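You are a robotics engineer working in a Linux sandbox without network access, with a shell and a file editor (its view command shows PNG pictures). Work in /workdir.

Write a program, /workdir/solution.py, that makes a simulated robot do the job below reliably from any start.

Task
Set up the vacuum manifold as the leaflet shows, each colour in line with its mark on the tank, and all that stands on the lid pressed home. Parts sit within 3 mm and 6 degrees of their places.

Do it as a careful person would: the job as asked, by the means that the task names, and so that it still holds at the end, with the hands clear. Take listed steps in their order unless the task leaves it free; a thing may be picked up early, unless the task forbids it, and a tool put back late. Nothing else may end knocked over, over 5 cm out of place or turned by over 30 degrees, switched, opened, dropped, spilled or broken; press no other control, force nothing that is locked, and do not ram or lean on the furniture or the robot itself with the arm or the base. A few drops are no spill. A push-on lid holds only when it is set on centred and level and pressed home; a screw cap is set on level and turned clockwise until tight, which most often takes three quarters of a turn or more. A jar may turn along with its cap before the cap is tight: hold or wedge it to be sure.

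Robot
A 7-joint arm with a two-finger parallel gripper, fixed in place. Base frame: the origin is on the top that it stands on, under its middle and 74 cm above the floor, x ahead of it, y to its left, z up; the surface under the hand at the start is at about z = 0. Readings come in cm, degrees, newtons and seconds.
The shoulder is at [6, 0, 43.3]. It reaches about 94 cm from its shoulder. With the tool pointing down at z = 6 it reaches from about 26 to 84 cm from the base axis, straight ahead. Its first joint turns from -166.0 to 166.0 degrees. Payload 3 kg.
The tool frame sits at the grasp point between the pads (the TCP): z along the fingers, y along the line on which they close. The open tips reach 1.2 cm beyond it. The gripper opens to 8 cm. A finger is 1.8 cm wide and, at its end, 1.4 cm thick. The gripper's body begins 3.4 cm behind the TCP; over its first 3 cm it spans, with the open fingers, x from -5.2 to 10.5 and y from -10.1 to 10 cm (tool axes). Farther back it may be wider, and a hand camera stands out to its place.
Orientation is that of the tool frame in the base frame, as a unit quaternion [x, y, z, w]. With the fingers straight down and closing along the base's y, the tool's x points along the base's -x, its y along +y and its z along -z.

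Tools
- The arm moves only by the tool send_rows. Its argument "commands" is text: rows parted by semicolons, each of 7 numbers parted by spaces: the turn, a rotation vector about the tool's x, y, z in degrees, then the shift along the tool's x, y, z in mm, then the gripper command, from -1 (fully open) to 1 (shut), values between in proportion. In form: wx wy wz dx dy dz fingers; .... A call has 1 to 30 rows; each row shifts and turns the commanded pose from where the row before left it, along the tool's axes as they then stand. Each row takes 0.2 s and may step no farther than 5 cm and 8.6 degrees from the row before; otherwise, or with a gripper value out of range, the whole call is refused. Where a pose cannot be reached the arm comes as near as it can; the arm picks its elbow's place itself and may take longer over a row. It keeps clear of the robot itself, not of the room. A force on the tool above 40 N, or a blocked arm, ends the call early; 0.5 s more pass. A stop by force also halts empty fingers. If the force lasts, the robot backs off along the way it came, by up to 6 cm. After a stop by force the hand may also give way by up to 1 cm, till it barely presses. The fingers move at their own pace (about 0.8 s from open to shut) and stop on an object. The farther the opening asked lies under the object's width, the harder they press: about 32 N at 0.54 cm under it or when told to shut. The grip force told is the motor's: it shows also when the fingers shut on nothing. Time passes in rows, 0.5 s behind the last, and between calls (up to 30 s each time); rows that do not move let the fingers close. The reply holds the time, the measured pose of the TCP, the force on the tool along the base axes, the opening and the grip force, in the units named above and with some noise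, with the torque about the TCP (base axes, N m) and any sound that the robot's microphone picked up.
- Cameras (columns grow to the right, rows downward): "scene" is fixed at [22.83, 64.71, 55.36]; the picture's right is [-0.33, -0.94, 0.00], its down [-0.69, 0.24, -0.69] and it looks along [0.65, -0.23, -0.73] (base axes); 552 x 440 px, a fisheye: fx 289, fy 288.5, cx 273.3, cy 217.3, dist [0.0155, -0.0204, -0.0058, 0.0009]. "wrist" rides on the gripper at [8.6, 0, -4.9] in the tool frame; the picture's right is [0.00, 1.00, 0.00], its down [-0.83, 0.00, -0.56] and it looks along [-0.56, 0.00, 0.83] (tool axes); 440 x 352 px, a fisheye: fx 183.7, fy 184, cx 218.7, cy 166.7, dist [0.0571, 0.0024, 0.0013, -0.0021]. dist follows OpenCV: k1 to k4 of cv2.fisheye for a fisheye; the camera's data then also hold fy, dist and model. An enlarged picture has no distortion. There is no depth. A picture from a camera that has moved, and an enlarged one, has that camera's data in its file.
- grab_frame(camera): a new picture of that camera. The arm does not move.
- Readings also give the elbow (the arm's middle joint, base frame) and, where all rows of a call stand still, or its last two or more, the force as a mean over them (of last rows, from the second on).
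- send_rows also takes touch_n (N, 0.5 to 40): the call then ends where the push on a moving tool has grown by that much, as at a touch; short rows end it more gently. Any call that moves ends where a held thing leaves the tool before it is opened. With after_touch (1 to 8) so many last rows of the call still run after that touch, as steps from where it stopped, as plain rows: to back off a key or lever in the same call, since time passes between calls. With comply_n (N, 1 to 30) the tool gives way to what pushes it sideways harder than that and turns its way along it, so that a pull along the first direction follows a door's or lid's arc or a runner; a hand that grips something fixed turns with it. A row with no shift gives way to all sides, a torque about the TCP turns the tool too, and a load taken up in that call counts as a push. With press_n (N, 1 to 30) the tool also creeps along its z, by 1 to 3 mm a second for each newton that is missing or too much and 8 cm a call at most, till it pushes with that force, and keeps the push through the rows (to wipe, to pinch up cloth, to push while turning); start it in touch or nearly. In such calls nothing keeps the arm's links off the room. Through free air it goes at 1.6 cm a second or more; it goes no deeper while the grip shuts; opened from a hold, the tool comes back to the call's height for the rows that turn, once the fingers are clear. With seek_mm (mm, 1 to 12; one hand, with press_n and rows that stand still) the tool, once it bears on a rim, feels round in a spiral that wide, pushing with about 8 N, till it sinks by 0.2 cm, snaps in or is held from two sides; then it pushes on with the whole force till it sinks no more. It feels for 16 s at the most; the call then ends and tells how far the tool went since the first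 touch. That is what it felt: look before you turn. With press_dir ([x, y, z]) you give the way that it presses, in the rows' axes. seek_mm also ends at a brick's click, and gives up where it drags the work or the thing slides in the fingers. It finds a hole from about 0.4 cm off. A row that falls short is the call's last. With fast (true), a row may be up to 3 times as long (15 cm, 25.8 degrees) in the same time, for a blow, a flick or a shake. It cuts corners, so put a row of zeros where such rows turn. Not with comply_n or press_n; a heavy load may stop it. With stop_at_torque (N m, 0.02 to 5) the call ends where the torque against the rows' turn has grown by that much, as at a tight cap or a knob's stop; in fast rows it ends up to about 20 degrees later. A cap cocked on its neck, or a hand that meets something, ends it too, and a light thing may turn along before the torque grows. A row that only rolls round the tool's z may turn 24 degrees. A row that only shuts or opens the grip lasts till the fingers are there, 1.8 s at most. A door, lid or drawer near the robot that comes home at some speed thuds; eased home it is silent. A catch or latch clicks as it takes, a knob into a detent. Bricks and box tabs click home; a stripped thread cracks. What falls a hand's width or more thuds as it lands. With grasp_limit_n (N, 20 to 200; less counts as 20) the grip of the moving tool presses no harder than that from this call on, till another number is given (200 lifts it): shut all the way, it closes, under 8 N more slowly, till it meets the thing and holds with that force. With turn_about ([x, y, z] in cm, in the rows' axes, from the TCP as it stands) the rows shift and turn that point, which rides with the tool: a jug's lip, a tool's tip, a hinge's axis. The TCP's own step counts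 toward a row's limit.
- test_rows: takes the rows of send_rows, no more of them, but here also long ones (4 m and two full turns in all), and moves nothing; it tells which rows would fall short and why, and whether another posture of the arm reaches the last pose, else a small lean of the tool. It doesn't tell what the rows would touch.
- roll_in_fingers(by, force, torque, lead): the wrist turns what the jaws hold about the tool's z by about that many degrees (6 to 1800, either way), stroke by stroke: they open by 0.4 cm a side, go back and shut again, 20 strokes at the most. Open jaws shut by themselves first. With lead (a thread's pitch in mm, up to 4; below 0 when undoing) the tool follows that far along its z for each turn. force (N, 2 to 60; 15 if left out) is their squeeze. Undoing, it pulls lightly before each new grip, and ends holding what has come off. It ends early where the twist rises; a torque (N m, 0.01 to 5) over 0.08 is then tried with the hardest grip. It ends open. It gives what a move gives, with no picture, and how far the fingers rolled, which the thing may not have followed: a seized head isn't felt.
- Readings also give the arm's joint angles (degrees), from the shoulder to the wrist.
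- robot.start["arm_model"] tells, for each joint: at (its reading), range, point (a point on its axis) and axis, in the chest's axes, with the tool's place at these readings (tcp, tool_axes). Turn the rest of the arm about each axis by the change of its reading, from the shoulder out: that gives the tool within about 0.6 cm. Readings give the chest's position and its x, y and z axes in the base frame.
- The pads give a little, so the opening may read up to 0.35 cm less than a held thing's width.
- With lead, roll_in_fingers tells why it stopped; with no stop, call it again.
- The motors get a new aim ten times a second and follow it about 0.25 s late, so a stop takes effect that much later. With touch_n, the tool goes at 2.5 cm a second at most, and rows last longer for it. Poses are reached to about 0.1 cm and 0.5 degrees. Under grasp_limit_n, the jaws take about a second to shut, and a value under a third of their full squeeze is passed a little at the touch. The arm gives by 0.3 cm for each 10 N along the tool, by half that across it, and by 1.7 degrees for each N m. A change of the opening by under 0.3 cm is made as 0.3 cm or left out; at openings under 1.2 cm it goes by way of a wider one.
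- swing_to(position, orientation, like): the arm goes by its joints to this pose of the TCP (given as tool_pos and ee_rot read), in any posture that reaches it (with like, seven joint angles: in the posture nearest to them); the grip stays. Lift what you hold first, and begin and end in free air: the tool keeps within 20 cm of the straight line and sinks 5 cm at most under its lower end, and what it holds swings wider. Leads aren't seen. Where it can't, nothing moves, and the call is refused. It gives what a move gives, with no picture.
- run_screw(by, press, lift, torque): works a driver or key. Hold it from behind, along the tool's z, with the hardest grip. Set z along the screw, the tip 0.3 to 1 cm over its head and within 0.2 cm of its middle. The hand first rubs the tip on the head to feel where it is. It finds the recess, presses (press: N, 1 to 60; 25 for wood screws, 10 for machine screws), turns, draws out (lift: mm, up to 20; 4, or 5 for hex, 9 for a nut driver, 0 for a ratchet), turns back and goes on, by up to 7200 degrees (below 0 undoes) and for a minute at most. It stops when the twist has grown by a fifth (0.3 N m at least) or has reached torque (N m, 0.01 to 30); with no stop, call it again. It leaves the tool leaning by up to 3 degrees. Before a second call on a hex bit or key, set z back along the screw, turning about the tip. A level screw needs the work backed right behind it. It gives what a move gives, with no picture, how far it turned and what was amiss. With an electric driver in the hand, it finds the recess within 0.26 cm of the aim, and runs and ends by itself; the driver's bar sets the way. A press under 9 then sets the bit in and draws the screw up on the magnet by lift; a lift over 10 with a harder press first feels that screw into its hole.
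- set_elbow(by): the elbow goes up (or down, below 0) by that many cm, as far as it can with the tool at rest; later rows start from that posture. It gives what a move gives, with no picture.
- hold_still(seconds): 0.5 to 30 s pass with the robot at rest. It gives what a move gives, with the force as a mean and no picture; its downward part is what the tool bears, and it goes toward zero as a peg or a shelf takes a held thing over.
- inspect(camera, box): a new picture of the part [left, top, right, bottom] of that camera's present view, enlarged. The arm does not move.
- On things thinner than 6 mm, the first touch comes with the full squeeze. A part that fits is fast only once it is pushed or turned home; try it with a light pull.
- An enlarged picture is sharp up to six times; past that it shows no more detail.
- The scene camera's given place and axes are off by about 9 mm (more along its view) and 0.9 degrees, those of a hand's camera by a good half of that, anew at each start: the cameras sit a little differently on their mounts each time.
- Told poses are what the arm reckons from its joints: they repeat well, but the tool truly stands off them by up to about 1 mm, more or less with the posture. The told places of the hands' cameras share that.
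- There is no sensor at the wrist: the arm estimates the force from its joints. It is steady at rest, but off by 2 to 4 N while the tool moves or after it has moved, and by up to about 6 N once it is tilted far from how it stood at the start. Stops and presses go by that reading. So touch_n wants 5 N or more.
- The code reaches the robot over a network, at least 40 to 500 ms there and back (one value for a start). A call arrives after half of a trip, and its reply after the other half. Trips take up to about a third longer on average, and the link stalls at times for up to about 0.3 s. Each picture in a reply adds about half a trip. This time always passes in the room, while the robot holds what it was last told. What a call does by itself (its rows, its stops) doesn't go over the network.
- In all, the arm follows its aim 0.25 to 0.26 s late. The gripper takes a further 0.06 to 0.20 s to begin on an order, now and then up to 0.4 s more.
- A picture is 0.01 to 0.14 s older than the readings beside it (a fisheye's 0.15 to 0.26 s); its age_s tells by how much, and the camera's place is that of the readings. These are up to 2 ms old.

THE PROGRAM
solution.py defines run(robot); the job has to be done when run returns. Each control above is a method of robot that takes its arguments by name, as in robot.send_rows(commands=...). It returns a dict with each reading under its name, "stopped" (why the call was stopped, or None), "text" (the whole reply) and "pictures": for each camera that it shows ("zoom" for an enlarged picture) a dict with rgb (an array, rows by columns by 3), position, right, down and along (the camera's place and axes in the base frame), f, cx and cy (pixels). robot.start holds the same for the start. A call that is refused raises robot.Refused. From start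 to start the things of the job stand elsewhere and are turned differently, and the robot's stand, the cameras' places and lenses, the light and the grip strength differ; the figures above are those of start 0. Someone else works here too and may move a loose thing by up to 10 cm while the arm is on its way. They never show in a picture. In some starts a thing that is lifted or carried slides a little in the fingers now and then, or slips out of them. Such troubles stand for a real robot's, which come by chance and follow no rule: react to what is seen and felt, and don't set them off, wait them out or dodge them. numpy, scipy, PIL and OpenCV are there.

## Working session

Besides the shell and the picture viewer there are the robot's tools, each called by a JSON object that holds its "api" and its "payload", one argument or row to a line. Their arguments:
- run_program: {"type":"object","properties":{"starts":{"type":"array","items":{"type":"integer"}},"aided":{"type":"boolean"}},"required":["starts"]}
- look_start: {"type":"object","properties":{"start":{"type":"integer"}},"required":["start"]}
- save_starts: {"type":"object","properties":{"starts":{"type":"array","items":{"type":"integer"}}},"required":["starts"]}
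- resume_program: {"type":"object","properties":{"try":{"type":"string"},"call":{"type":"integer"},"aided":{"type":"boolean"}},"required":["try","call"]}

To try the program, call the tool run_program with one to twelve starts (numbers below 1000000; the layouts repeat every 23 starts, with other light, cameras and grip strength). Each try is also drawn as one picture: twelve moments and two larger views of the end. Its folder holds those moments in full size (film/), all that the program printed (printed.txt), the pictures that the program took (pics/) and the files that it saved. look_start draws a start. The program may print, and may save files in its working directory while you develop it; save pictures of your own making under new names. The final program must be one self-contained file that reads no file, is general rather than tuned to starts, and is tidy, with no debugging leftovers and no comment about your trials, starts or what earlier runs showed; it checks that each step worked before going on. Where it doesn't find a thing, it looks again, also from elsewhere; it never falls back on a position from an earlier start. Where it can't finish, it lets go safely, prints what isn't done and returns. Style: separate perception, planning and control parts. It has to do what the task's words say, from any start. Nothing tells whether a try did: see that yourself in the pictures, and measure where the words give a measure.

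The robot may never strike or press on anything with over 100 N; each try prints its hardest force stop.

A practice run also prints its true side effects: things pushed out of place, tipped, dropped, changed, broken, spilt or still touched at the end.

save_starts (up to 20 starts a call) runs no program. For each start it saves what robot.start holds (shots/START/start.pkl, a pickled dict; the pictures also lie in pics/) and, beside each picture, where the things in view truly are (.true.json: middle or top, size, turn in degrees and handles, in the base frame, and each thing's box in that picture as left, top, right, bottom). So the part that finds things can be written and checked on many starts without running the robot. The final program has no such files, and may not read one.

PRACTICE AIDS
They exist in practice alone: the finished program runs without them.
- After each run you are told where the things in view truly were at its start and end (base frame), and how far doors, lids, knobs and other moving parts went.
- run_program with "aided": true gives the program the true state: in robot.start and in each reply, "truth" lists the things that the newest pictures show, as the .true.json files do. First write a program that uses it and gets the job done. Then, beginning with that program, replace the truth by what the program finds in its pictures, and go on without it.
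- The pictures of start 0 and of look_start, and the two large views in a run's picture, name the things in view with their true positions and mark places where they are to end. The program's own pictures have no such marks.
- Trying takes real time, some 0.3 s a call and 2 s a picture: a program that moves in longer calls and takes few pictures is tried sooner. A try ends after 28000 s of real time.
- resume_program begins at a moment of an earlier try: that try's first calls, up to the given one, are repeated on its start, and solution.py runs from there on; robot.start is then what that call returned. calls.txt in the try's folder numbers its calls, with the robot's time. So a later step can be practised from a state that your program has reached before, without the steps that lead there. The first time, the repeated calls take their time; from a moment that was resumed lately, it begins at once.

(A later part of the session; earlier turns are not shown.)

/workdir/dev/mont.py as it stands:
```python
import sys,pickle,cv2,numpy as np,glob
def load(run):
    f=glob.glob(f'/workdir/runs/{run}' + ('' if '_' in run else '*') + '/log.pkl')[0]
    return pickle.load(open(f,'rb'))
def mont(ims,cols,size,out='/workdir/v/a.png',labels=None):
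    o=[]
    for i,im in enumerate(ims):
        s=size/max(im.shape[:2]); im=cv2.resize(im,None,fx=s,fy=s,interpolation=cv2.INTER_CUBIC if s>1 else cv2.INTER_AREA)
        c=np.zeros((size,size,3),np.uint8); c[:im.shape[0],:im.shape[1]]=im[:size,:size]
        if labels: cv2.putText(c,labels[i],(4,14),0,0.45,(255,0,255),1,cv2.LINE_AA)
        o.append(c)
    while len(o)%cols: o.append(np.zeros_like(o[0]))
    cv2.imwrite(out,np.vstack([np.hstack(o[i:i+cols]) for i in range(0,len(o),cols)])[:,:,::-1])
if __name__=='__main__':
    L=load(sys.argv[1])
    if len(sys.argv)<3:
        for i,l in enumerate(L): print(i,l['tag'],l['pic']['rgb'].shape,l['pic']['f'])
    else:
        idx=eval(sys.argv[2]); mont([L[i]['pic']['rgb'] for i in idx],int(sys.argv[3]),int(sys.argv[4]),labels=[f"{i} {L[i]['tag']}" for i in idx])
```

```bash
cd /workdir; cat src/d_plan.py src/e_control.py
```

```text
# ======================================================================================
# Planning
# ======================================================================================

HIGHWAY = 27.0
EASY_RADII = (40.0, 64.0)
OPENING_TO_TAKE, OPENING_TO_LEAVE = 1.2, 0.55


def joints_for(hand):
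    """The joint angles for a pose with the elbow straight above the reach, or None."""
    twists = np.radians(np.arange(JOINT_RANGES[6, 0], JOINT_RANGES[6, 1], 1.0))
    fingers = hand[:3, 2]
    offsets = np.outer(np.sin(twists), hand[:3, 1]) - np.outer(np.cos(twists), hand[:3, 0])
    x, y, z = (hand[:3, 3] - HAND_LENGTH * fingers - WRIST_OFFSET * offsets
               - [*SHOULDER, SHOULDER_HEIGHT]).T
    upper, lower = np.hypot(ARM_LENGTHS, ELBOW_OFFSET)
    kinks = np.arctan2(ELBOW_OFFSET, ARM_LENGTHS)
    bend = np.arccos(np.clip((x * x + y * y + z * z - upper ** 2 - lower ** 2)
                             / (2 * upper * lower), -1, 1))
    azimuth, elbow = np.arctan2(y, x), bend + kinks.sum()
    shoulder = (np.arctan2(np.hypot(x, y), z) - kinks[0]
                - np.arctan2(lower * np.sin(bend), upper + lower * np.cos(bend)))
    pitch = shoulder + elbow
    forearm = np.c_[np.sin(pitch) * np.cos(azimuth), np.sin(pitch) * np.sin(azimuth), np.cos(pitch)]
    across, hinge = np.c_[-np.sin(azimuth), np.cos(azimuth), 0 * x], np.cross(offsets, fingers)
    roll = np.arctan2((np.cross(across, hinge) * forearm).sum(1), (across * hinge).sum(1))
    wrist = np.arctan2((forearm * offsets).sum(1), forearm @ fingers)
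    joints = np.degrees(np.c_[azimuth, shoulder, 0 * x, elbow, roll, wrist, twists])
    square = np.diff(np.sign((forearm * hinge).sum(1)), append=np.nan)
    joints = joints[(np.abs(square) > 0)
                    & ((joints > JOINT_RANGES[:, 0]) & (joints < JOINT_RANGES[:, 1])).all(1)]
    return joints[np.abs(joints[:, 4]).argmin()] if len(joints) else None


def reachable(hand):
    return joints_for(hand) is not None


def hand_skin(opening):
    """Points on the hand's surface, in the tool frame."""
    body = np.concatenate([block.skin(1.0) for block in HAND_BODY])
    return np.concatenate([body] + [block.skin(0.4) for block in finger_blocks(opening)])


def clearance(points, obstacles):
    """The least distance of the points from the obstacles and the table, up to 2 cm."""
    points = np.asfortranarray(points)
    low, high = points.min(0), points.max(0)
    least = min(2.0, low[2])
    for block in obstacles:
        centre = block.pose[:3, 3]
        if np.linalg.norm(centre - np.clip(centre, low, high)) < np.linalg.norm(block.half) + least:
            least = min(least, block.distance(points).min())
    return least


def route(start, goal):
    """Poses from one high pose to another; the hand turns where the arm has room for it."""
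    stops = [to_polar(pose) for pose in (start, start, goal, goal)]
    if np.abs(stops[0] - stops[3])[[1, 3, 4]].max() < 15:
        del stops[1:3]
    for stop in stops[1:-1]:
        stop[0] = np.clip(stop[0], *EASY_RADII)
    poses = []
    for first, second in zip(stops, stops[1:]):
        count = int(np.ceil(np.linalg.norm((second - first) / [4, 3.5, 4, 8, 8]) - 0.01))
        poses += [from_polar(*stop) for stop in np.linspace(first, second, count + 1)[1:]]
    return poses[:-1] + [goal]


def straightened(poses):
    """The poses without those that lie on the straight way between their neighbours."""
    kept = poses[:1]
    for pose, after in itertools.pairwise(poses[1:]):
        part, whole = step_between(kept[-1], pose), step_between(kept[-1], after)
        share = np.clip(part @ whole / (whole @ whole + 1e-12), 0, 1)
        if np.linalg.norm(part - share * whole) > 0.01:
            kept.append(pose)
    return kept + poses[-1:]


def way_up(hand, skin, obstacles, first_rise):
    """Poses up to the highway, sidestepping what hangs over the hand or what it holds."""
    start = raised(hand, first_rise)
    if not reachable(start):
        return None
    frontier = [(0, 0, (0, 0, 0, 0), [start], clearance(apply(start, skin), obstacles))]
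    seen = set()
    moves = [(0, 0, 1, 0), (1, 0, 0, 0), (0, 1, 0, 0), (0, -1, 0, 0), (0, 0, 0, 1),
             (0, 0, 0, -1), (-1, 0, 0, 0)]
    radius, azimuth, z, twist, lean = to_polar(start)
    rest = invert(from_polar(radius, azimuth, z, twist, lean)) @ start
    while frontier and len(seen) < 400:
        _, sidesteps, cell, poses, room = heapq.heappop(frontier)
        if cell in seen:
            continue
        seen.add(cell)
        if any(cell):
            outward, sideways, up, turn = cell
            pose = from_polar(radius + 1.5 * outward, azimuth + 86 * sideways / radius,
                              min(z + 2 * up, HIGHWAY), twist + 8 * turn, lean) @ rest
            needed, room = min(0.7, room - 0.05), clearance(apply(pose, skin), obstacles)
            if room < max(needed, 0.1) or not reachable(pose):
                continue
            poses = poses + [pose]
        if poses[-1][2, 3] > HIGHWAY - 0.01:
            return poses
        for move in moves:
            after, cost = tuple(np.add(cell, move)), sidesteps + 1 - move[2]
            heapq.heappush(frontier, (cost - 1.5 * after[2] + 1e-6 * len(seen), cost, after,
                                      poses, room))
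    return None


def awkwardness(hand, heading, skin, obstacles):
    """The cost of a hand pose: askew, twisted or cramped. It is infinite where it can't be."""
    joints = joints_for(hand)
    room = 0 if joints is None else clearance(apply(hand, skin), obstacles)
    if room < 0.1:
        return np.inf
    folded = max(0.0, joints[3] - 162) + max(0.0, -10 - joints[5])
    return (0.05 * abs(wrapped(2 * heading)) + 0.02 * abs(joints[6]) + 0.05 * abs(joints[4])
            + folded + 60 * max(0.0, 0.7 - room))


# hand: the tool's pose in the thing's frame; way_in: from the highway down to the grasp;
# way_out: from the grasp up to the highway.
Grasp = namedtuple("Grasp", "hand way_in way_out")


class Planner:
    """Chooses grasps, and ways to and from them, that the arm reaches and that are free."""

    def __init__(self, bench):
        self.bench = bench

    def placing(self, thing, in_thing, target):
        """What it costs to bring a thing held so to the target, and the target's best turn."""
        skin = hand_skin(thing.kind.width + OPENING_TO_LEAVE)
        obstacles = self.bench.blocks(self.bench.family(thing))
        options = []
        for heading in ([heading_of(in_thing)] if thing.kind.keyed else range(0, 360, 15)):
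            turned = target @ shift(yaw=heading - heading_of(in_thing))
            hand = turned @ in_thing
            if reachable(at_height(hand, HIGHWAY)):
                options.append((awkwardness(hand, heading, skin, obstacles), turned))
        return min(options, key=lambda option: option[0], default=(np.inf, None))

    def grasp(self, thing, target):
        """The most upright grasp that takes the thing from its place and to the target."""
        kind, pose = thing.kind, thing.pose
        open_skin, shut_skin = hand_skin(kind.width + OPENING_TO_TAKE), hand_skin(kind.width)
        others = self.bench.blocks(self.bench.family(thing))
        options = []
        for lean in range(-40, 29, 4):
            to_place = None
            for heading in range(0, 360, 180 if kind is CARRIER else 15):
                in_thing = hand_pose([0, 0, kind.grip + abs(lean) * kind.lean_rise], heading, lean)
                cost = abs(lean) + awkwardness(pose @ in_thing, heading, open_skin, others)
                if cost < np.inf and (kind.keyed or to_place is None):
                    to_place = self.placing(thing, in_thing, target)[0]
                if cost < np.inf and to_place < np.inf:
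                    options.append((cost + to_place, in_thing))
        for _, in_thing in sorted(options, key=lambda option: option[0])[:40]:
            hand = pose @ in_thing
            load = np.concatenate([block.skin(0.7) for block in thing.blocks(invert(in_thing))])
            way_in = way_up(hand, open_skin, others + thing.blocks(), kind.height - kind.grip + 2)
            way_out = way_in and way_up(hand, np.r_[shut_skin, load], others, thing.depth() + 0.8)
            if way_out:
                return Grasp(in_thing, way_in[::-1] + [hand], way_out)
        raise Stuck(f"there is no free way to the {thing.name}")


# ======================================================================================
# Control
# ======================================================================================

class Arm:
    """Moves the tool and the fingers, and keeps their latest readings."""

    def __init__(self, robot):
        self.robot = robot
        self.fingers = -1.0
        self.gripped = None
        self._note(robot.start)
        self.aim = self.pose

    def _note(self, reply):
        self.pose = shift(*reply["tool_pos"])
        self.pose[:3, :3] = Rotation.from_quat(reply["ee_rot"]).as_matrix()
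        self.opening, self.joints = reply["opening"], reply["joint angles"]
        self.force = np.array(reply["wrist_force"])

    def _send(self, steps, **options):
        """Runs steps of the tool; tells why they were stopped, if they were."""
        stopped = None
        for first in range(0, len(steps), 30):
            rows = [[*step[3:], *(10 * step[:3]), self.fingers] for step in steps[first:first + 30]]
            reply = self.robot.send_rows(
                commands=";".join(" ".join(f"{x:.4f}" for x in row) for row in rows), **options)
            self._note(reply)
            stopped = reply["stopped"]
            if stopped:
                break
        if stopped or not steps[-1].any():
            self.aim = self.pose
        self._check_grip()
        return stopped

    def _check_grip(self):
        if self.gripped and self.opening < self.gripped - 0.45:
            self.gripped = None
            raise Dropped("it slipped out of the fingers")

    def follow(self, poses, stride=4.5, touch=None, rest=0, ease_in=False):
        """Goes through the poses, then rests for some rows. False if it touched on the way."""
        chain = [self.aim]
        for last, pose in itertools.pairwise(straightened([self.aim, *poses])):
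            whole = step_between(last, pose)
            count = int(np.ceil(max(np.linalg.norm(whole[:3]) / stride,
                                    np.linalg.norm(whole[3:]) / 8.3, 1e-3)))
            shares = np.arange(1, count + 1) / count
            if ease_in and len(chain) == 1:
                shares = np.r_[0.15 / count, 0.45 / count, shares]
            chain += [last @ nudge(whole * share) for share in shares]
        steps, last = [step_between(*pair) for pair in itertools.pairwise(chain)], chain[-1]
        self.aim = last
        stopped = self._send(steps + [np.zeros(6)] * rest, **({"touch_n": touch} if touch else {}))
        if stopped and not touch:
            raise Trouble(f"the arm was stopped: {stopped}")
        if not stopped and np.linalg.norm((last - self.pose)[:3, 3]) > 0.7:
            self.aim = self.pose
            raise Trouble("the arm fell short of its aim")
        return not stopped

    def travel(self, way, goals):
        """Goes up the way, high over the bench to the first goal, and on through the others."""
        self.follow([*way, *route(way[-1] if way else self.aim, goals[0]), *goals[1:]], rest=2)

    def set_fingers(self, opening):
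        """Has the fingers go to an opening during the next move."""
        self.gripped = None
        self.fingers = float(np.clip(1 - opening / 4, -1, 1))

    def open_to(self, opening):
        self.set_fingers(opening)
        self._send([np.zeros(6)])

    def grip(self, width):
        """Shuts the fingers; True if they hold something of that width."""
        self.open_to(0)
        if -0.4 < self.opening - width < 0.25:
            self.gripped = self.opening
        return self.gripped is not None

    def press(self, force, rows=8, **options):
        """Pushes straight down with a force, then eases off without rising."""
        self._send([np.zeros(6)] * rows, press_n=force, press_dir=(-self.aim[2, :3]).tolist(),
                   **options)
```

```bash
cd /workdir; cat src/f_job.py; cat dev/hooks.py dev/build.sh dev/x_short.py dev/view.py
```

```text
# ======================================================================================
# Looking round: where to put the camera, and what its pictures say of the bench
# ======================================================================================

class Lookout:
    """Finds the things on the bench and keeps their places up to date."""

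    def __init__(self, arm, eye, bench):
        self.arm, self.eye, self.bench = arm, eye, bench

    def hiding(self, without=()):
        """All that may hide something from the camera."""
        hand = HAND_BODY[:1] + finger_blocks(self.arm.opening)
        return self.bench.blocks(without) + [block.placed(self.arm.pose) for block in hand]

    def go_to(self, *goals):
        """Brings the hand up from wherever it is, over to a high pose, and on through others."""
        arm, way = self.arm, None
        if arm.aim[2, 3] < HIGHWAY - 1:
            held = [thing for thing in self.bench.things if thing.holder is arm]
            way = way_up(arm.aim, hand_skin(arm.opening), self.bench.blocks(held), 1.0)
        arm.travel(way or [], goals)

    def overviews(self, near):
        """Wide pictures from high up: first from over a place, then from elsewhere."""
        radius, azimuth = to_polar(near)[:2]
        for reach, turn in ((np.clip(radius, 46, 66), 0), (52, 25), (52, -25), (52, 60),
                            (52, -60), (52, 110), (52, -110)):
            if abs(azimuth + turn) < 120:
                self.go_to(from_polar(reach, azimuth + turn, 40, 0, -20))
                yield self.eye.wide()

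    def candidates(self, thing, near, base=0.0):
        """Places where a flat thing seems to stand, each with an enlarged picture of it."""
        family = self.bench.family(thing.root())
        for picture in self.overviews(near):
            hiding = self.hiding(family)
            for pose, fit in self.eye.search(picture, thing.outline, thing.level, base, hiding,
                                             self.arm.pose[:2, 3], 48, 6):
                taken = [other.pose for other in self.bench.things
                         if other.holder is None and other.pose is not None and other not in family]
                if fit.support < 0.3 or any(np.linalg.norm((pose - other)[:2, 3]) < 7
                                            for other in taken):
                    continue
                closer = self.eye.zoom(thing.corners(pose))
                pose, fit = self.eye.fit(closer, thing.outline, pose, hiding + thing.blocks(pose),
                                         [2, 2, 0.3, 0.02, 0.02, 5], 0.6)
                if fit.support > 0.55:
                    yield pose, closer
        raise Stuck(f"the {thing.name} is nowhere to be seen")

    def survey(self):
        bench = self.bench
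        self.arm.follow([at_height(self.arm.aim, 40)])
        for pose, _ in self.candidates(bench.tank, self.arm.aim):
            bench.tank.put(at_height(pose, 0))
            if self.study_tank():
                break
        for thing in (bench.lid, bench.carrier):
            thing.put(at_height(next(self.candidates(thing, bench.tank.pose))[0], 0))
        plans = dict(TRAY_PLANS)
        for pose, closer in self.candidates(make_tray(), bench.tank.pose):
            self.read_tray(at_height(pose, 0), closer, plans)
            if not plans:
                break

    def study_tank(self):
        """Calibrates the camera on the tank's rim and reads which way round its marks run."""
        tank, views = self.bench.tank, []
        for turn, back in ((0, 0), (-70, 5), (70, 5)):
            heading = to_polar(tank.pose)[1] + wrapped(2 * (yaw_of(tank.pose)
                                                            - to_polar(tank.pose)[1])) / 2 + turn
            hand = hand_pose([*tank.pose[:2, 3], HIGHWAY], heading) @ shift(x=back)
            if reachable(hand):
                self.go_to(hand)
                views.append((self.eye.zoom(tank.corners()), self.hiding([tank])))
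        if not self.eye.calibrate(views, tank):
            return False
        patch = np.array([[x, -4.0, MARK_HEIGHT + z] for x in (-0.6, 0, 0.6) for z in (-0.2, 0.2)])
        for pose in (tank.pose, tank.pose @ shift(yaw=180)):
            for picture, _ in views:
                camera = self.eye.camera(picture)
                if (invert(pose) @ camera)[1, 3] < -8 and all(
                        colour_shares(picture, camera, apply(pose @ shift(x), patch))[colour] > 0.4
                        for colour, x in STATIONS.items()):
                    tank.put(pose)
                    return True
        return False

    def read_colours(self, picture, kind, poses):
        """The colours of four parts that stand at the poses, and how plainly they show."""
        camera, shares = self.eye.camera(picture), []
        for pose in poses:
            x, y, _ = apply(invert(pose), camera[:3, 3])
            x, y = np.array([x, y]) * kind.width / 2 / np.hypot(x, y)
            band = [[x, y, z] for z in np.linspace(*COLOURED_BANDS[kind], 8)]
            shares.append(colour_shares(picture, camera, apply(pose, band)))
        totals = sorted((sum(share[colour] for share, colour in zip(shares, order)), order)
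                        for order in itertools.permutations(HUES))
        return totals[-1][1], totals[-1][0] - totals[-2][0]

    def read_tray(self, pose, picture, plans):
        """Tells by its parts which tray this is and which way round, and notes them."""
        for name, turned in itertools.product(plans, (pose, pose @ shift(yaw=180))):
            tray, parts, plainness = make_tray(), [], []
            tray.name = name
            tray.put(turned)
            for kind, seats in plans[name].items():
                colours = [None] * len(seats)
                if kind in COLOURED_BANDS:
                    colours, plain = self.read_colours(picture, kind, [turned @ s for s in seats])
                    plainness.append(plain)
                for seat, colour in zip(seats, colours):
                    parts.append(make_part(kind, colour))
                    parts[-1].holder, parts[-1].seat = tray, seat
            if min(plainness) < 0.5:
                continue
            self.bench.things += [tray, *parts]
            turned, fit = self.eye.fit(picture, self.bench.outline(tray), turned, self.hiding(),
                                       [0.3, 0.3, 0.08, 0.01, 0.01, 1], 0.2)
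            if fit.support > 0.55:
                tray.put(turned)
                del plans[name]
                return
            del self.bench.things[-1 - len(parts):]

    def find_again(self, thing):
        """Searches for something that has been moved, along with all that it bears."""
        bench, root = self.bench, thing.root()
        mark = bench.lid if bench.lid.holder is root else root
        before = mark.pose
        pose, _ = next(self.candidates(mark, before, before[2, 3]))
        if mark.kind is None and abs(wrapped(yaw_of(pose) - yaw_of(before))) > 90:
            pose = pose @ shift(yaw=180)
        mark.seen_at(at_height(pose, before[2, 3]))

    def picture_of(self, point, radius, *more):
        cube = Block(shift(*point), [radius, radius, 1.0]).corners()
        return self.eye.zoom(np.concatenate([cube, *more]))

    def locate(self, thing, picture, reach):
        """Notes where a thing stands now; tells how far from where it was thought to be."""
        root = thing.root()
        root.put(at_height(root.pose, 0))
        pose, fit = self.eye.fit(picture, self.bench.outline(thing), thing.pose, self.hiding(),
                                 [1, 1, 0.08, 0.01, 0.01, 3], reach)
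        if fit.support < 0.45 or fit.count < 30:
            raise Lost(thing)
        moved = np.abs(thing.corners(pose) - thing.corners()).max()
        thing.seen_at(pose)
        return moved

    def locate_held(self, thing):
        """Notes how a thing sits between the fingers, if it has slid since it was gripped."""
        picture = self.eye.zoom(thing.corners())
        pose, fit = self.eye.fit(picture, thing.outline, thing.pose, self.hiding(),
                                 [0.05, 0.03, 0.2, 0.3, 1, 1], 0.35, self.arm.pose)
        sight = self.eye.camera(picture)[:3, 3] - thing.corners()
        slide = np.cross(thing.corners(pose) - thing.corners(), sight)
        slide = (np.linalg.norm(slide, axis=1) / np.linalg.norm(sight, axis=1)).max()
        NOTE("slide %.2f" % slide)
        if fit.support > 0.4 and (slide > 0.2 or thing.kind in (CARRIER, LID)):
            thing.put(pose, self.arm)
        return fit.support > 0.4

    def offset(self, thing, seat, picture):
        """How far a thing is seen to stand off a seat on its holder, or None if it isn't seen."""
        target = thing.holder.pose @ seat
        pose, fit = self.eye.fit(picture, thing.outline, target, self.hiding(),
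                                 [0.1, 0.1, 0.3, 1, 1, 2], 0.4)
        return step_between(target, pose) if fit.support > 0.4 else None


# ======================================================================================
# The job
# ======================================================================================

Step = namedtuple("Step", "thing holder seat")


def leaflet_steps(bench):
    """What goes where, in the leaflet's order."""
    tank, carrier, lid = bench.tank, bench.carrier, bench.lid
    steps = [Step(carrier, tank, shift(z=TANK_FLOOR))]
    steps += [Step(*bench.parts(VIAL, colour), carrier, shift(x, 0, CARRIER_FLOOR))
              for colour, x in STATIONS.items()]
    steps.append(Step(lid, tank, shift(z=TANK_RIM - LID.entry)))
    steps.append(Step(*bench.parts(GAUGE), lid, shift(z=SOCKET_TOP - GAUGE.entry)))
    steps += [Step(stopper, lid, shift(x, 0, PORT_TOP - STOPPER.entry))
              for stopper, x in zip(bench.parts(STOPPER), END_PORTS)]
    steps += [Step(*bench.parts(TAP, colour), lid, shift(x, 0, PORT_TOP - TAP.entry))
              for colour, x in STATIONS.items()]
    steps += [Step(*bench.parts(CARTRIDGE, colour), *bench.parts(TAP, colour),
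                   shift(z=TAP.height - CARTRIDGE.entry)) for colour in STATIONS]
    return steps


class Job:
    def __init__(self, robot):
        self.arm, self.bench = Arm(robot), Bench()
        self.lookout = Lookout(self.arm, Eye(robot, self.arm), self.bench)
        self.planner = Planner(self.bench)

    def take(self, thing, target):
        arm, lookout, kind = self.arm, self.lookout, thing.kind
        grasp, planned = self.planner.grasp(thing, target), thing.pose
        high = sum(pose[2, 3] > grasp.way_in[-1][2, 3] + 5.5 for pose in grasp.way_in)
        arm.set_fingers(kind.width + OPENING_TO_TAKE)
        lookout.go_to(*grasp.way_in[:high])
        picture = lookout.picture_of(planned[:3, 3] + [0, 0, 2], 6)
        if lookout.locate(thing.root(), picture, 0.6) > 1.0:
            raise Trouble(f"the {thing.name} has been moved")
        moved = thing.pose @ invert(planned)
        if not arm.follow([moved @ pose for pose in grasp.way_in[high - 1:]], 0.5, touch=8):
            raise Trouble(f"the hand touched something on its way to the {thing.name}")
        if not arm.grip(kind.width):
            arm.open_to(kind.width + OPENING_TO_TAKE)
            raise Trouble(f"the fingers did not get hold of the {thing.name}")
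        thing.put(thing.pose, arm)
        NOTE("gripped", thing, thing.pose @ grasp.hand)
        thing.seat[1, 3] = 0.0
        arm.follow([moved @ pose for pose in grasp.way_out], stride=3.0, ease_in=True)

    def put(self, thing, holder, seat):
        arm, lookout, kind = self.arm, self.lookout, thing.kind
        target = self.planner.placing(thing, invert(thing.seat), holder.pose @ seat)[1]
        if target is None:
            raise Stuck(f"the {thing.name} cannot be brought to its place")
        seat = invert(holder.pose) @ target
        landmark = self.bench.lid if holder.kind is TAP else holder

        def hand(rise):
            return raised(holder.pose @ seat, rise) @ invert(thing.seat)

        def look(reach):
            mouth = raised(holder.pose @ seat, kind.entry)[:3, 3]
            lookout.locate(landmark, lookout.picture_of(mouth, 7), reach)

        if holder is self.bench.tank:
            aside = shift(*(holder.pose[:3, 1] * -16))
            lookout.go_to(aside @ at_height(hand(0), HIGHWAY), aside @ at_height(hand(0), 21))
            lookout.locate(holder, lookout.eye.zoom(holder.corners()), 0.8)
            arm.follow([at_height(hand(0), 21), hand(kind.entry + 1.5)], rest=2)
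        else:
            lookout.go_to(at_height(hand(0), HIGHWAY))
            look(0.8)
            arm.follow([at_height(hand(0), HIGHWAY), hand(kind.entry + 1.2)], rest=2)
            look(0.25)
        lookout.locate_held(thing)
        arm.follow([hand(kind.entry + 0.5)], stride=1.0, rest=1)
        NOTE("aligned", thing, hand(kind.entry + 0.5))
        arm.follow([hand(kind.entry + 0.45), hand(-0.4)], stride=0.3 if kind.entry < 2 else 0.5, touch=7)
        NOTE("inserted", thing, hand(0))
        if (arm.pose - hand(0))[2, 3] > kind.entry - 0.2 and kind is not LID:
            arm.press(10, seek_mm=4)
            NOTE("sought", thing, hand(0))
        if kind.press:
            for force in (12, 22, 30, 2):
                arm.press(force, 5)
                NOTE("pressed %d" % force, thing, hand(0))
        thing.holder, thing.seat = holder, seat
        arm.open_to(kind.width + OPENING_TO_LEAVE)
        NOTE("opened", thing, arm.pose)
        arm.follow([raised(arm.aim, 7)], ease_in=True, rest=2)
        picture = lookout.picture_of(thing.pose[:3, 3] + [0, 0, 2], 6, thing.corners())
        lookout.locate(landmark, picture, 0.25)
        NOTE("offset", lookout.offset(thing, seat, picture))

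    def carry_out(self, thing, holder, seat):
        for _ in range(2):
            try:
                if thing.holder is not self.arm:
                    self.take(thing, holder.pose @ seat)
                return self.put(thing, holder, seat)
            except Lost as lost:
                print(lost)
                self.lookout.find_again(lost.thing)
            except Dropped:
                raise
            except Trouble as trouble:
                print(trouble)
        raise Stuck(f"the {thing.name} could not be put in its place")

    def run(self):
        self.lookout.survey()
        for step in leaflet_steps(self.bench):
            self.carry_out(*step)
        self.lookout.go_to(at_height(self.arm.aim, 34))


def run(robot):
    try:
        Job(robot).run()
    except (Stuck, Trouble) as problem:
        print("Not done:", problem)


# ---------------------------------------------------------------- DEV HOOKS
import pickle, time, traceback
np.set_printoptions(precision=2, suppress=True, linewidth=220)
DEV = dict(log=[], n=0, truth=None, job=None, t0=time.process_time(), w0=time.time())


def _say(*a):
    print("[%d %.0f]" % (DEV["n"], DEV.get("t", 0)), *a)


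def NOTE(what, *a):
    arm = DEV["job"].arm
    if len(a) == 2:
        d = arm.pose[:3, 3] - a[1][:3, 3]
        _say("  ", what, "d", d, "F", arm.force, "op", arm.opening)
    else:
        _say("  ", what, *a)


class Spy:
    def __init__(s, robot):
        s.r = robot; s.start = robot.start; s.Refused = robot.Refused

    def __getattr__(s, name):
        f = getattr(s.r, name)

        def call(**kw):
            r = f(**kw); DEV["n"] += 1; DEV["t"] = r.get("time_s", DEV.get("t", 0))
            if r.get("truth"): DEV["truth"] = r["truth"]
            extra = [l for l in r["text"].split("\n") if l and l.split(":")[0] not in (
                "time_s", "tool_pos", "ee_rot", "wrist_force", "torque", "opening", "finger_force", "joint angles", "elbow",
                "chest position", "chest axes")]
            if name in ("send_rows", "swing_to"):
                extra = [l[:260] for l in extra if not (l.startswith("ran") or "mean" in l or l.startswith("joints allow"))]
                extra = [l.replace("the force on the tool changed by as much as was asked; the commanded pose now lies on the row's line, as far along as the tool got", "TOUCH") for l in extra]
                if extra or name == "swing_to" or abs(r["joint angles"][2]) > 15: _say("      ~", name, extra, r["tool_pos"], r["joint angles"] if abs(r["joint angles"][2]) > 15 else "")
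            return r
        return call


_fit = Eye.fit


def fit(self, picture, outline, pose, blocks, spread, reach, pivot=None):
    new, f = _fit(self, picture, outline, pose, blocks, spread, reach, pivot)
    if "dist" not in picture.data:
        import sys
        who = sys._getframe(1); th = who.f_locals.get("thing"); tag = "%s %s" % (who.f_code.co_name, th.name if th else "")
        _say("   fit", tag, "sup %.2f n %d" % (f.support, f.count), f.values)
        DEV["log"].append(dict(tag="%d %s" % (DEV["n"], tag), pic=picture.data, mount=self.mount, outline=outline.rows, tubes=outline.tubes, pose0=pose, pose=new,
                               blocks=[(b.pose, b.half, b.rounding, b.clear) for b in blocks], spread=spread, reach=reach, pivot=pivot, hand=self.arm.pose,
                               sup=f.support, truth=DEV["truth"], name=th.name if th else ""))
    return new, f


Eye.fit = fit
_cal = Eye.calibrate


def calibrate(self, views, tank):
    ok = _cal(self, views, tank)
    _say("calibrate", ok, step_between(np.eye(4), self.mount), tank.pose[:3, 3], yaw_of(tank.pose))
    for p, b in views:
        _fit2 = self.fit(p, tank.outline, tank.pose, b, [1, 1, .08, .01, .01, 3], .3)
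    return ok


Eye.calibrate = calibrate
_grasp = Planner.grasp


def grasp(self, thing, *a, **k):
    g = _grasp(self, thing, *a, **k)
    _say("GRASP", thing.name, to_polar(thing.pose @ g.hand), "ways", len(g.way_in), len(g.way_out))
    return g


Planner.grasp = grasp
_init = Job.__init__


def init(self, robot):
    _init(self, robot); DEV["job"] = self


Job.__init__ = init
_run = run


def run(robot):
    try:
        _run(Spy(robot))
    except Exception:
        print(traceback.format_exc())
    _say("wall", time.time() - DEV["w0"], DEV["w0"])
    for t in DEV["job"].bench.things:
        if t.holder is None and t.pose is not None: _say("END", t.name, t.pose[:3, 3], "%.1f" % yaw_of(t.pose))
    for l in DEV["log"]:
        l["pic"] = dict(l["pic"]); 
    pickle.dump(DEV["log"], open("log.pkl", "wb"))
    _say("cpu %.0f" % (time.process_time() - DEV["t0"]))
#!/bin/bash
cd /workdir; cat src/a_base.py src/b_models.py src/c_percept.py src/d_plan.py src/e_control.py src/f_job.py > solution.py
if [ "$1" != final ]; then cat dev/hooks.py >> solution.py; [ -n "$1" ] && cat "$1" >> solution.py; fi
python3 -m pyflakes solution.py 2>/dev/null; python3 -c "import ast;ast.parse(open('solution.py').read())"; wc -l solution.py

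_steps = leaflet_steps
def leaflet_steps(bench):
    s = _steps(bench); x = DEV["job"].arm.robot.start["tool_pos"]
    return [s[i] for i in ([0, 1, 3] if abs(x[1] - START_Y) < 0.05 else [5, 6, 7, 9, 13])]
START_Y = -42.85
import sys,pickle,glob; sys.path.insert(0,'/workdir/dev')
exec(''.join(open(f'/workdir/src/{n}.py').read() for n in ('a_base','b_models','c_percept','d_plan')))
from mont import mont,load
np.set_printoptions(precision=2,suppress=True,linewidth=200)
def unpack(l):
    p=Picture(l['pic']); o=Outline(); o.rows=l['outline']; o.tubes=l['tubes']; bl=[Block(*b) for b in l['blocks']]
    e=Eye.__new__(Eye); e.mount=l['mount']; return p,o,bl,e
def draw(p,o,bl,e,pose,pose0=None,scale=2,gain=1.0):
    im=cv2.resize(np.clip(p.data['rgb']*gain,0,255).astype(np.uint8),None,fx=scale,fy=scale,interpolation=cv2.INTER_CUBIC)
    ic=invert(e.camera(p))@pose; ed=find_edges(p,o,[b.placed(invert(pose if pose0 is None else pose0)) for b in bl],ic,3.0)
    if len(ed.points):
        u=p.project(apply(ic,ed.points)); miss=((u-ed.pixels)*ed.normals).sum(1)
        for q,m,f in zip(u,miss,ed.found):
            c=(0,255,255) if f and abs(m)<0.9+p.data['f']/700 else (255,0,255)
            cv2.circle(im,(int(((q[0]+.5)*scale-.5)*16),int(((q[1]+.5)*scale-.5)*16)),24,c,-1,cv2.LINE_AA,4)
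    return im
if __name__=='__main__':
    L=load(sys.argv[1])
    if len(sys.argv)<3:
        for i,l in enumerate(L): print(i,l['tag'],'%.2f'%l['sup'],end=' | ')
    else:
        idx=eval(sys.argv[2]) if sys.argv[2][0] in '[r' else [i for i,l in enumerate(L) if sys.argv[2][1:] in l['tag']]
        ims=[draw(*unpack(L[i]),L[i]['pose'],L[i]['pose0']) for i in idx]
        mont(ims,int(sys.argv[3]),int(sys.argv[4]),labels=['%d %s %.2f'%(i,L[i]['tag'],L[i]['sup']) for i in idx])
```

```bash
cd /workdir; export OMP_NUM_THREADS=1 OPENBLAS_NUM_THREADS=1; ls runs; python3 dev/view.py 009_start8; echo; cat dev/mont.py; python3 dev/view.py 009_start8 "[12,14,18,19,22,23,24,25,26,28,29,30]" 4 480; cat runs/009_start8/printed.txt | cut -c1-200 | tail -90
```

```text
003_start3
004_start3
005_start2
006_start1
007_start3
008_start1
009_start1
009_start8
0 4 candidates tank 0.90 | 1 10 calibrate  0.93 | 2 10 calibrate  0.91 | 3 10 calibrate  0.87 | 4 13 candidates lid 0.78 | 5 16 candidates carrier 0.92 | 6 19 candidates tray 0.75 | 7 19 read_tray  0.92 | 8 20 candidates tray 0.72 | 9 20 read_tray  0.87 | 10 22 locate lid 0.84 | 11 27 locate tank 0.80 | 12 29 locate_held lid 0.53 | 13 38 locate tank 0.71 | 14 38 offset lid 0.70 | 15 40 locate cartridge tray 0.80 | 16 45 locate lid 0.78 | 17 47 locate lid 0.76 | 18 48 locate_held gauge 0.68 | 19 57 locate lid 0.79 | 20 57 offset gauge 0.92 | 21 59 locate cartridge tray 0.87 | 22 64 locate lid 0.49 | 23 66 locate lid 0.51 | 24 67 locate_held stopper 0.56 | 25 76 locate lid 0.48 | 26 76 offset stopper 0.93 | 27 78 locate vial tray 0.82 | 28 83 locate lid 0.56 | 29 85 locate lid 0.48 | 30 86 locate_held red tap 0.60 | 31 95 locate lid 0.39 | 32 98 candidates lid 0.66 | 33 100 locate tank 0.39 | 34 103 candidates lid 0.65 | 
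import sys,pickle,cv2,numpy as np,glob
def load(run):
    f=glob.glob(f'/workdir/runs/{run}' + ('' if '_' in run else '*') + '/log.pkl')[0]
    return pickle.load(open(f,'rb'))
def mont(ims,cols,size,out='/workdir/v/a.png',labels=None):
    o=[]
    for i,im in enumerate(ims):
        s=size/max(im.shape[:2]); im=cv2.resize(im,None,fx=s,fy=s,interpolation=cv2.INTER_CUBIC if s>1 else cv2.INTER_AREA)
        c=np.zeros((size,size,3),np.uint8); c[:im.shape[0],:im.shape[1]]=im[:size,:size]
        if labels: cv2.putText(c,labels[i],(4,14),0,0.45,(255,0,255),1,cv2.LINE_AA)
        o.append(c)
    while len(o)%cols: o.append(np.zeros_like(o[0]))
    cv2.imwrite(out,np.vstack([np.hstack(o[i:i+cols]) for i in range(0,len(o),cols)])[:,:,::-1])
if __name__=='__main__':
    L=load(sys.argv[1])
    if len(sys.argv)<3:
        for i,l in enumerate(L): print(i,l['tag'],l['pic']['rgb'].shape,l['pic']['f'])
    else:
        idx=eval(sys.argv[2]); mont([L[i]['pic']['rgb'] for i in idx],int(sys.argv[3]),int(sys.argv[4]),labels=[f"{i} {L[i]['tag']}" for i in idx])
[51 89]       ~ send_rows [] [24.05, -52.44, 14.12] [-21.4, 47.4, -49.5, 118.1, 56.2, 46.4, -181.8]
[51 89]    pressed 12 d [ 0.   -0.08  0.2 ] F [-2.7  4.7 12.9] op 3.87
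[52 90]       ~ send_rows ['heard: snap'] [24.02, -52.42, 13.98] [-21.5, 47.4, -49.3, 118.2, 56.4, 46.0, -181.9]
[52 90]    pressed 22 d [-0.03 -0.06  0.06] F [-3.7  7.6 17.7] op 3.87
[53 92]       ~ send_rows [] [24.04, -52.45, 13.93] [-21.7, 47.4, -49.1, 118.2, 56.6, 45.8, -181.8]
[53 92]    pressed 30 d [-0.01 -0.09  0.01] F [-4.3 10.3 28.3] op 3.87
[54 94]       ~ send_rows [] [24.04, -52.4, 13.94] [-21.7, 47.1, -49.0, 118.4, 56.5, 45.6, -181.6]
[54 94]    pressed 2 d [-0.01 -0.04  0.02] F [-2.7  0.7 -0.1] op 3.87
[55 95]       ~ send_rows [] [24.05, -52.4, 13.94] [-21.7, 47.1, -48.9, 118.4, 56.4, 45.6, -181.6]
[55 95]    opened d [0. 0. 0.] F [-2.6  0.6  2.3] op 4.47
[56 97]       ~ send_rows [] [24.06, -52.43, 20.97] [-15.6, 39.9, -57.4, 120.7, 48.8, 50.4, -177.3]
[57 97]    fit locate lid sup 0.79 n 231 [ 0.02  0.03  0.   -0.   -0.   -0.15]
[57 97]    fit offset gauge sup 0.92 n 48 [-0.05  0.04  0.12 -0.77 -0.04 -0.  ]
[57 97]    offset [-0.05  0.04  0.12 -0.77 -0.04 -0.  ]
[57 97] GRASP stopper [ 37.33 -55.71   3.38 -50.28   0.  ] ways 13 13
[58 104]       ~ send_rows [] [26.98, -30.83, 9.71] [19.3, 49.8, -56.1, 147.3, 90.4, 39.4, -110.0]
[59 104]    fit locate cartridge tray sup 0.87 n 230 [-0.    0.07  0.08  0.   -0.    0.  ]
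[60 108]       ~ send_rows [] [27.03, -30.86, 3.29] [12.1, 58.6, -46.2, 140.7, 102.0, 39.0, -116.3]
[61 109]       ~ send_rows [] [27.04, -30.86, 3.29] [12.1, 58.6, -46.2, 140.7, 102.1, 39.0, -116.3]
[61 109]    gripped d [ 0.06  0.03 -0.09] F [-1.1 -1.4  2.4] op 1.2
[62 112]       ~ send_rows [] [26.92, -30.93, 27.06] [53.1, 44.0, -101.7, 155.7, 58.1, 53.4, -91.1]
[63 115]       ~ send_rows [] [30.81, -59.65, 26.97] [-11.6, 56.6, -70.1, 100.8, 58.3, 67.7, -53.6]
[64 115]    fit locate lid sup 0.49 n 115 [ 0.07  0.01 -0.05  0.   -0.   -0.33]
[65 117]       ~ send_rows [] [30.94, -59.73, 14.02] [-17.1, 66.4, -59.3, 99.0, 68.0, 57.8, -56.8]
[66 117]    fit locate lid sup 0.51 n 102 [-0.02  0.05  0.01 -0.    0.    0.4 ]
[67 117]    fit locate_held stopper sup 0.56 n 27 [-0.01 -0.01 -0.12  0.01  0.13 -0.01]
[67 117]    slide 0.11
[68 118]       ~ send_rows [] [30.92, -59.57, 13.45] [-17.2, 66.7, -58.8, 98.9, 68.0, 57.5, -57.1]
[68 118]    aligned d [-0.01  0.03  0.02] F [-2.1 -0.2  1.8] op 1.2
[69 121]       ~ send_rows ['stopped in row 7: TOUCH'] [30.94, -59.64, 12.13] [-18.5, 67.5, -57.3, 97.9, 68.5, 56.9, -57.3]
[69 121]    inserted d [ 0.01 -0.04  0.  ] F [-0.5  0.5  1.6] op 1.2
[70 122]       ~ send_rows [] [30.93, -59.65, 12.11] [-18.6, 67.5, -57.2, 97.8, 68.5, 56.8, -57.3]
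[70 122]    pressed 12 d [ 0.   -0.05 -0.02] F [-1.6  4.8 12.1] op 1.2
[71 124]       ~ send_rows ['heard: snap'] [30.96, -59.67, 12.03] [-18.7, 67.5, -57.0, 97.8, 68.6, 56.6, -57.3]
[71 124]    pressed 22 d [ 0.03 -0.07 -0.1 ] F [-3.  10.1 21. ] op 1.2
[72 126]       ~ send_rows [] [30.99, -59.72, 11.84] [-18.9, 67.6, -56.7, 97.7, 68.7, 56.3, -57.4]
[72 126]    pressed 30 d [ 0.06 -0.12 -0.29] F [-4.5 12.6 30.9] op 1.2
[73 127]       ~ send_rows [] [30.89, -59.62, 11.83] [-18.8, 67.3, -56.7, 97.9, 68.4, 56.2, -57.3]
[73 127]    pressed 2 d [-0.04 -0.02 -0.3 ] F [-1.1  0.8  2.3] op 1.2
[74 128]       ~ send_rows [] [30.88, -59.62, 11.82] [-18.9, 67.3, -56.7, 97.9, 68.4, 56.2, -57.3]
[74 128]    opened d [0. 0. 0.] F [-1.4  1.8  1.8] op 1.79
[75 130]       ~ send_rows [] [30.93, -59.58, 18.82] [-15.3, 61.5, -62.4, 100.8, 63.6, 60.6, -55.9]
[76 130]    fit locate lid sup 0.48 n 139 [ 0.13  0.04  0.01  0.    0.   -0.07]
[76 130]    fit offset stopper sup 0.93 n 46 [-0.01 -0.02 -0.02 -0.1  -0.14  0.  ]
[76 130]    offset [-0.01 -0.02 -0.02 -0.1  -0.14  0.  ]
[76 130] GRASP red tap [ 69.94 -45.87   4.79  14.43   0.  ] ways 13 12
[77 137]       ~ send_rows [] [54.66, -50.21, 10.94] [-4.5, 74.2, -56.9, 82.7, 67.2, 61.0, -15.9]
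[78 137]    fit locate vial tray sup 0.82 n 329 [-0.11  0.13  0.11  0.   -0.   -0.01]
[79 140]       ~ send_rows [] [54.68, -50.37, 4.8] [-8.2, 79.7, -52.4, 77.4, 68.5, 57.0, -15.7]
[80 142]       ~ send_rows [] [54.69, -50.36, 4.82] [-8.2, 79.7, -52.4, 77.4, 68.5, 56.9, -15.7]
[80 142]    gripped d [0.06 0.   0.06] F [-1.7 -1.   0.2] op 1.22
[81 144]       ~ send_rows [] [54.55, -50.38, 26.87] [0.4, 61.4, -66.7, 86.2, 58.2, 71.7, -14.0]
[82 147]       ~ send_rows [] [28.48, -57.18, 26.85] [-7.8, 53.2, -71.5, 108.6, 57.4, 64.3, -56.3]
[83 147]    fit locate lid sup 0.56 n 205 [-0.01  0.   -0.02  0.    0.    0.01]
[84 149]       ~ send_rows [] [28.57, -57.22, 15.63] [-14.4, 61.0, -60.0, 106.8, 66.0, 56.1, -60.6]
[85 149]    fit locate lid sup 0.48 n 111 [-0.03 -0.01  0.04  0.   -0.    0.06]
[86 149]    fit locate_held red tap sup 0.60 n 40 [ 0.   -0.03 -0.08  0.17  0.66 -0.02]
[86 149]    slide 0.09
[87 151]       ~ send_rows [] [28.61, -57.2, 14.94] [-14.5, 61.7, -59.5, 106.7, 66.5, 55.2, -59.8]
[87 151]    aligned d [ 0.    0.03 -0.01] F [-1.2 -0.1  0.1] op 1.22
[88 152]       ~ send_rows ['stopped in row 5: TOUCH'] [28.58, -57.29, 14.22] [-15.5, 62.2, -58.6, 105.8, 66.3, 55.5, -60.1]
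[88 152]    inserted d [-0.03 -0.06  0.57] F [-1.7  1.6  1.7] op 1.22
[89 154]       ~ send_rows [] [28.62, -57.28, 13.72] [-15.9, 62.6, -58.0, 105.5, 66.6, 55.2, -60.2]
[89 154]    pressed 12 d [ 0.01 -0.05  0.07] F [-1.   1.9 11.4] op 1.22
[90 156]       ~ send_rows ['heard: snap'] [28.64, -57.29, 13.6] [-16.1, 62.5, -57.7, 105.5, 66.8, 55.0, -60.4]
[90 156]    pressed 22 d [ 0.03 -0.06 -0.05] F [ 0.   5.7 20.8] op 1.22
[91 157]       ~ send_rows [] [28.64, -57.32, 13.6] [-16.2, 62.5, -57.7, 105.4, 66.6, 55.1, -60.3]
[91 157]    pressed 30 d [ 0.03 -0.09 -0.05] F [-1.2 13.  30.6] op 1.22
[92 159]       ~ send_rows [] [28.63, -57.28, 13.61] [-16.1, 62.3, -57.6, 105.6, 66.5, 54.7, -60.2]
[92 159]    pressed 2 d [ 0.02 -0.05 -0.04] F [-1.5  0.7  1.4] op 1.22
[93 160]       ~ send_rows [] [28.64, -57.27, 13.6] [-16.1, 62.3, -57.6, 105.6, 66.5, 54.7, -60.2]
[93 160]    opened d [0. 0. 0.] F [-1.9 -0.2  1.2] op 1.82
[94 162]       ~ send_rows [] [28.58, -57.32, 20.56] [-12.2, 56.6, -64.2, 107.8, 60.9, 59.3, -58.3]
[95 162]    fit locate lid sup 0.39 n 200 [ 0.06  0.02 -0.02 -0.   -0.   -0.03]
the lid is not where it was
[96 164]       ~ send_rows [] [23.86, -52.2, 40.05] [-7.7, 48.2, -84.0, 99.0, 39.2, 96.9, -28.6]
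[98 164]    fit candidates lid sup 0.66 n 194 [-0.13 -0.11 -0.04 -0.    0.    0.7 ]
[98 164] GRASP red tap [ 61.5  -68.43  13.55 -22.4    0.  ] ways 8 8
[99 171]       ~ send_rows [] [28.68, -57.16, 19.61] [-12.5, 56.7, -62.9, 108.3, 61.9, 57.8, -58.5]
[100 171]    fit locate tank sup 0.39 n 195 [ 0.03  0.06 -0.01 -0.   -0.   -0.06]
the tank is not where it was
[101 174]       ~ send_rows [] [23.93, -52.3, 40.09] [-8.4, 47.5, -83.0, 98.3, 38.4, 97.0, -28.8]
[103 174]    fit candidates lid sup 0.65 n 192 [-0.15 -0.04 -0.01 -0.    0.    0.06]
Not done: the red tap could not be put in its place
[103 174] wall 409.87260007858276 1798293240.553476
[103 174] END tank [ 23.9  -52.32  -0.  ] 134.0
[103 174] END carrier [ 46.77 -66.85   0.  ] 117.4
[103 174] END cartridge tray [ 20.08 -26.86   0.08] 129.6
[103 174] END vial tray [ 51.01 -49.55   0.11] 119.7
[103 174] cpu 19
```

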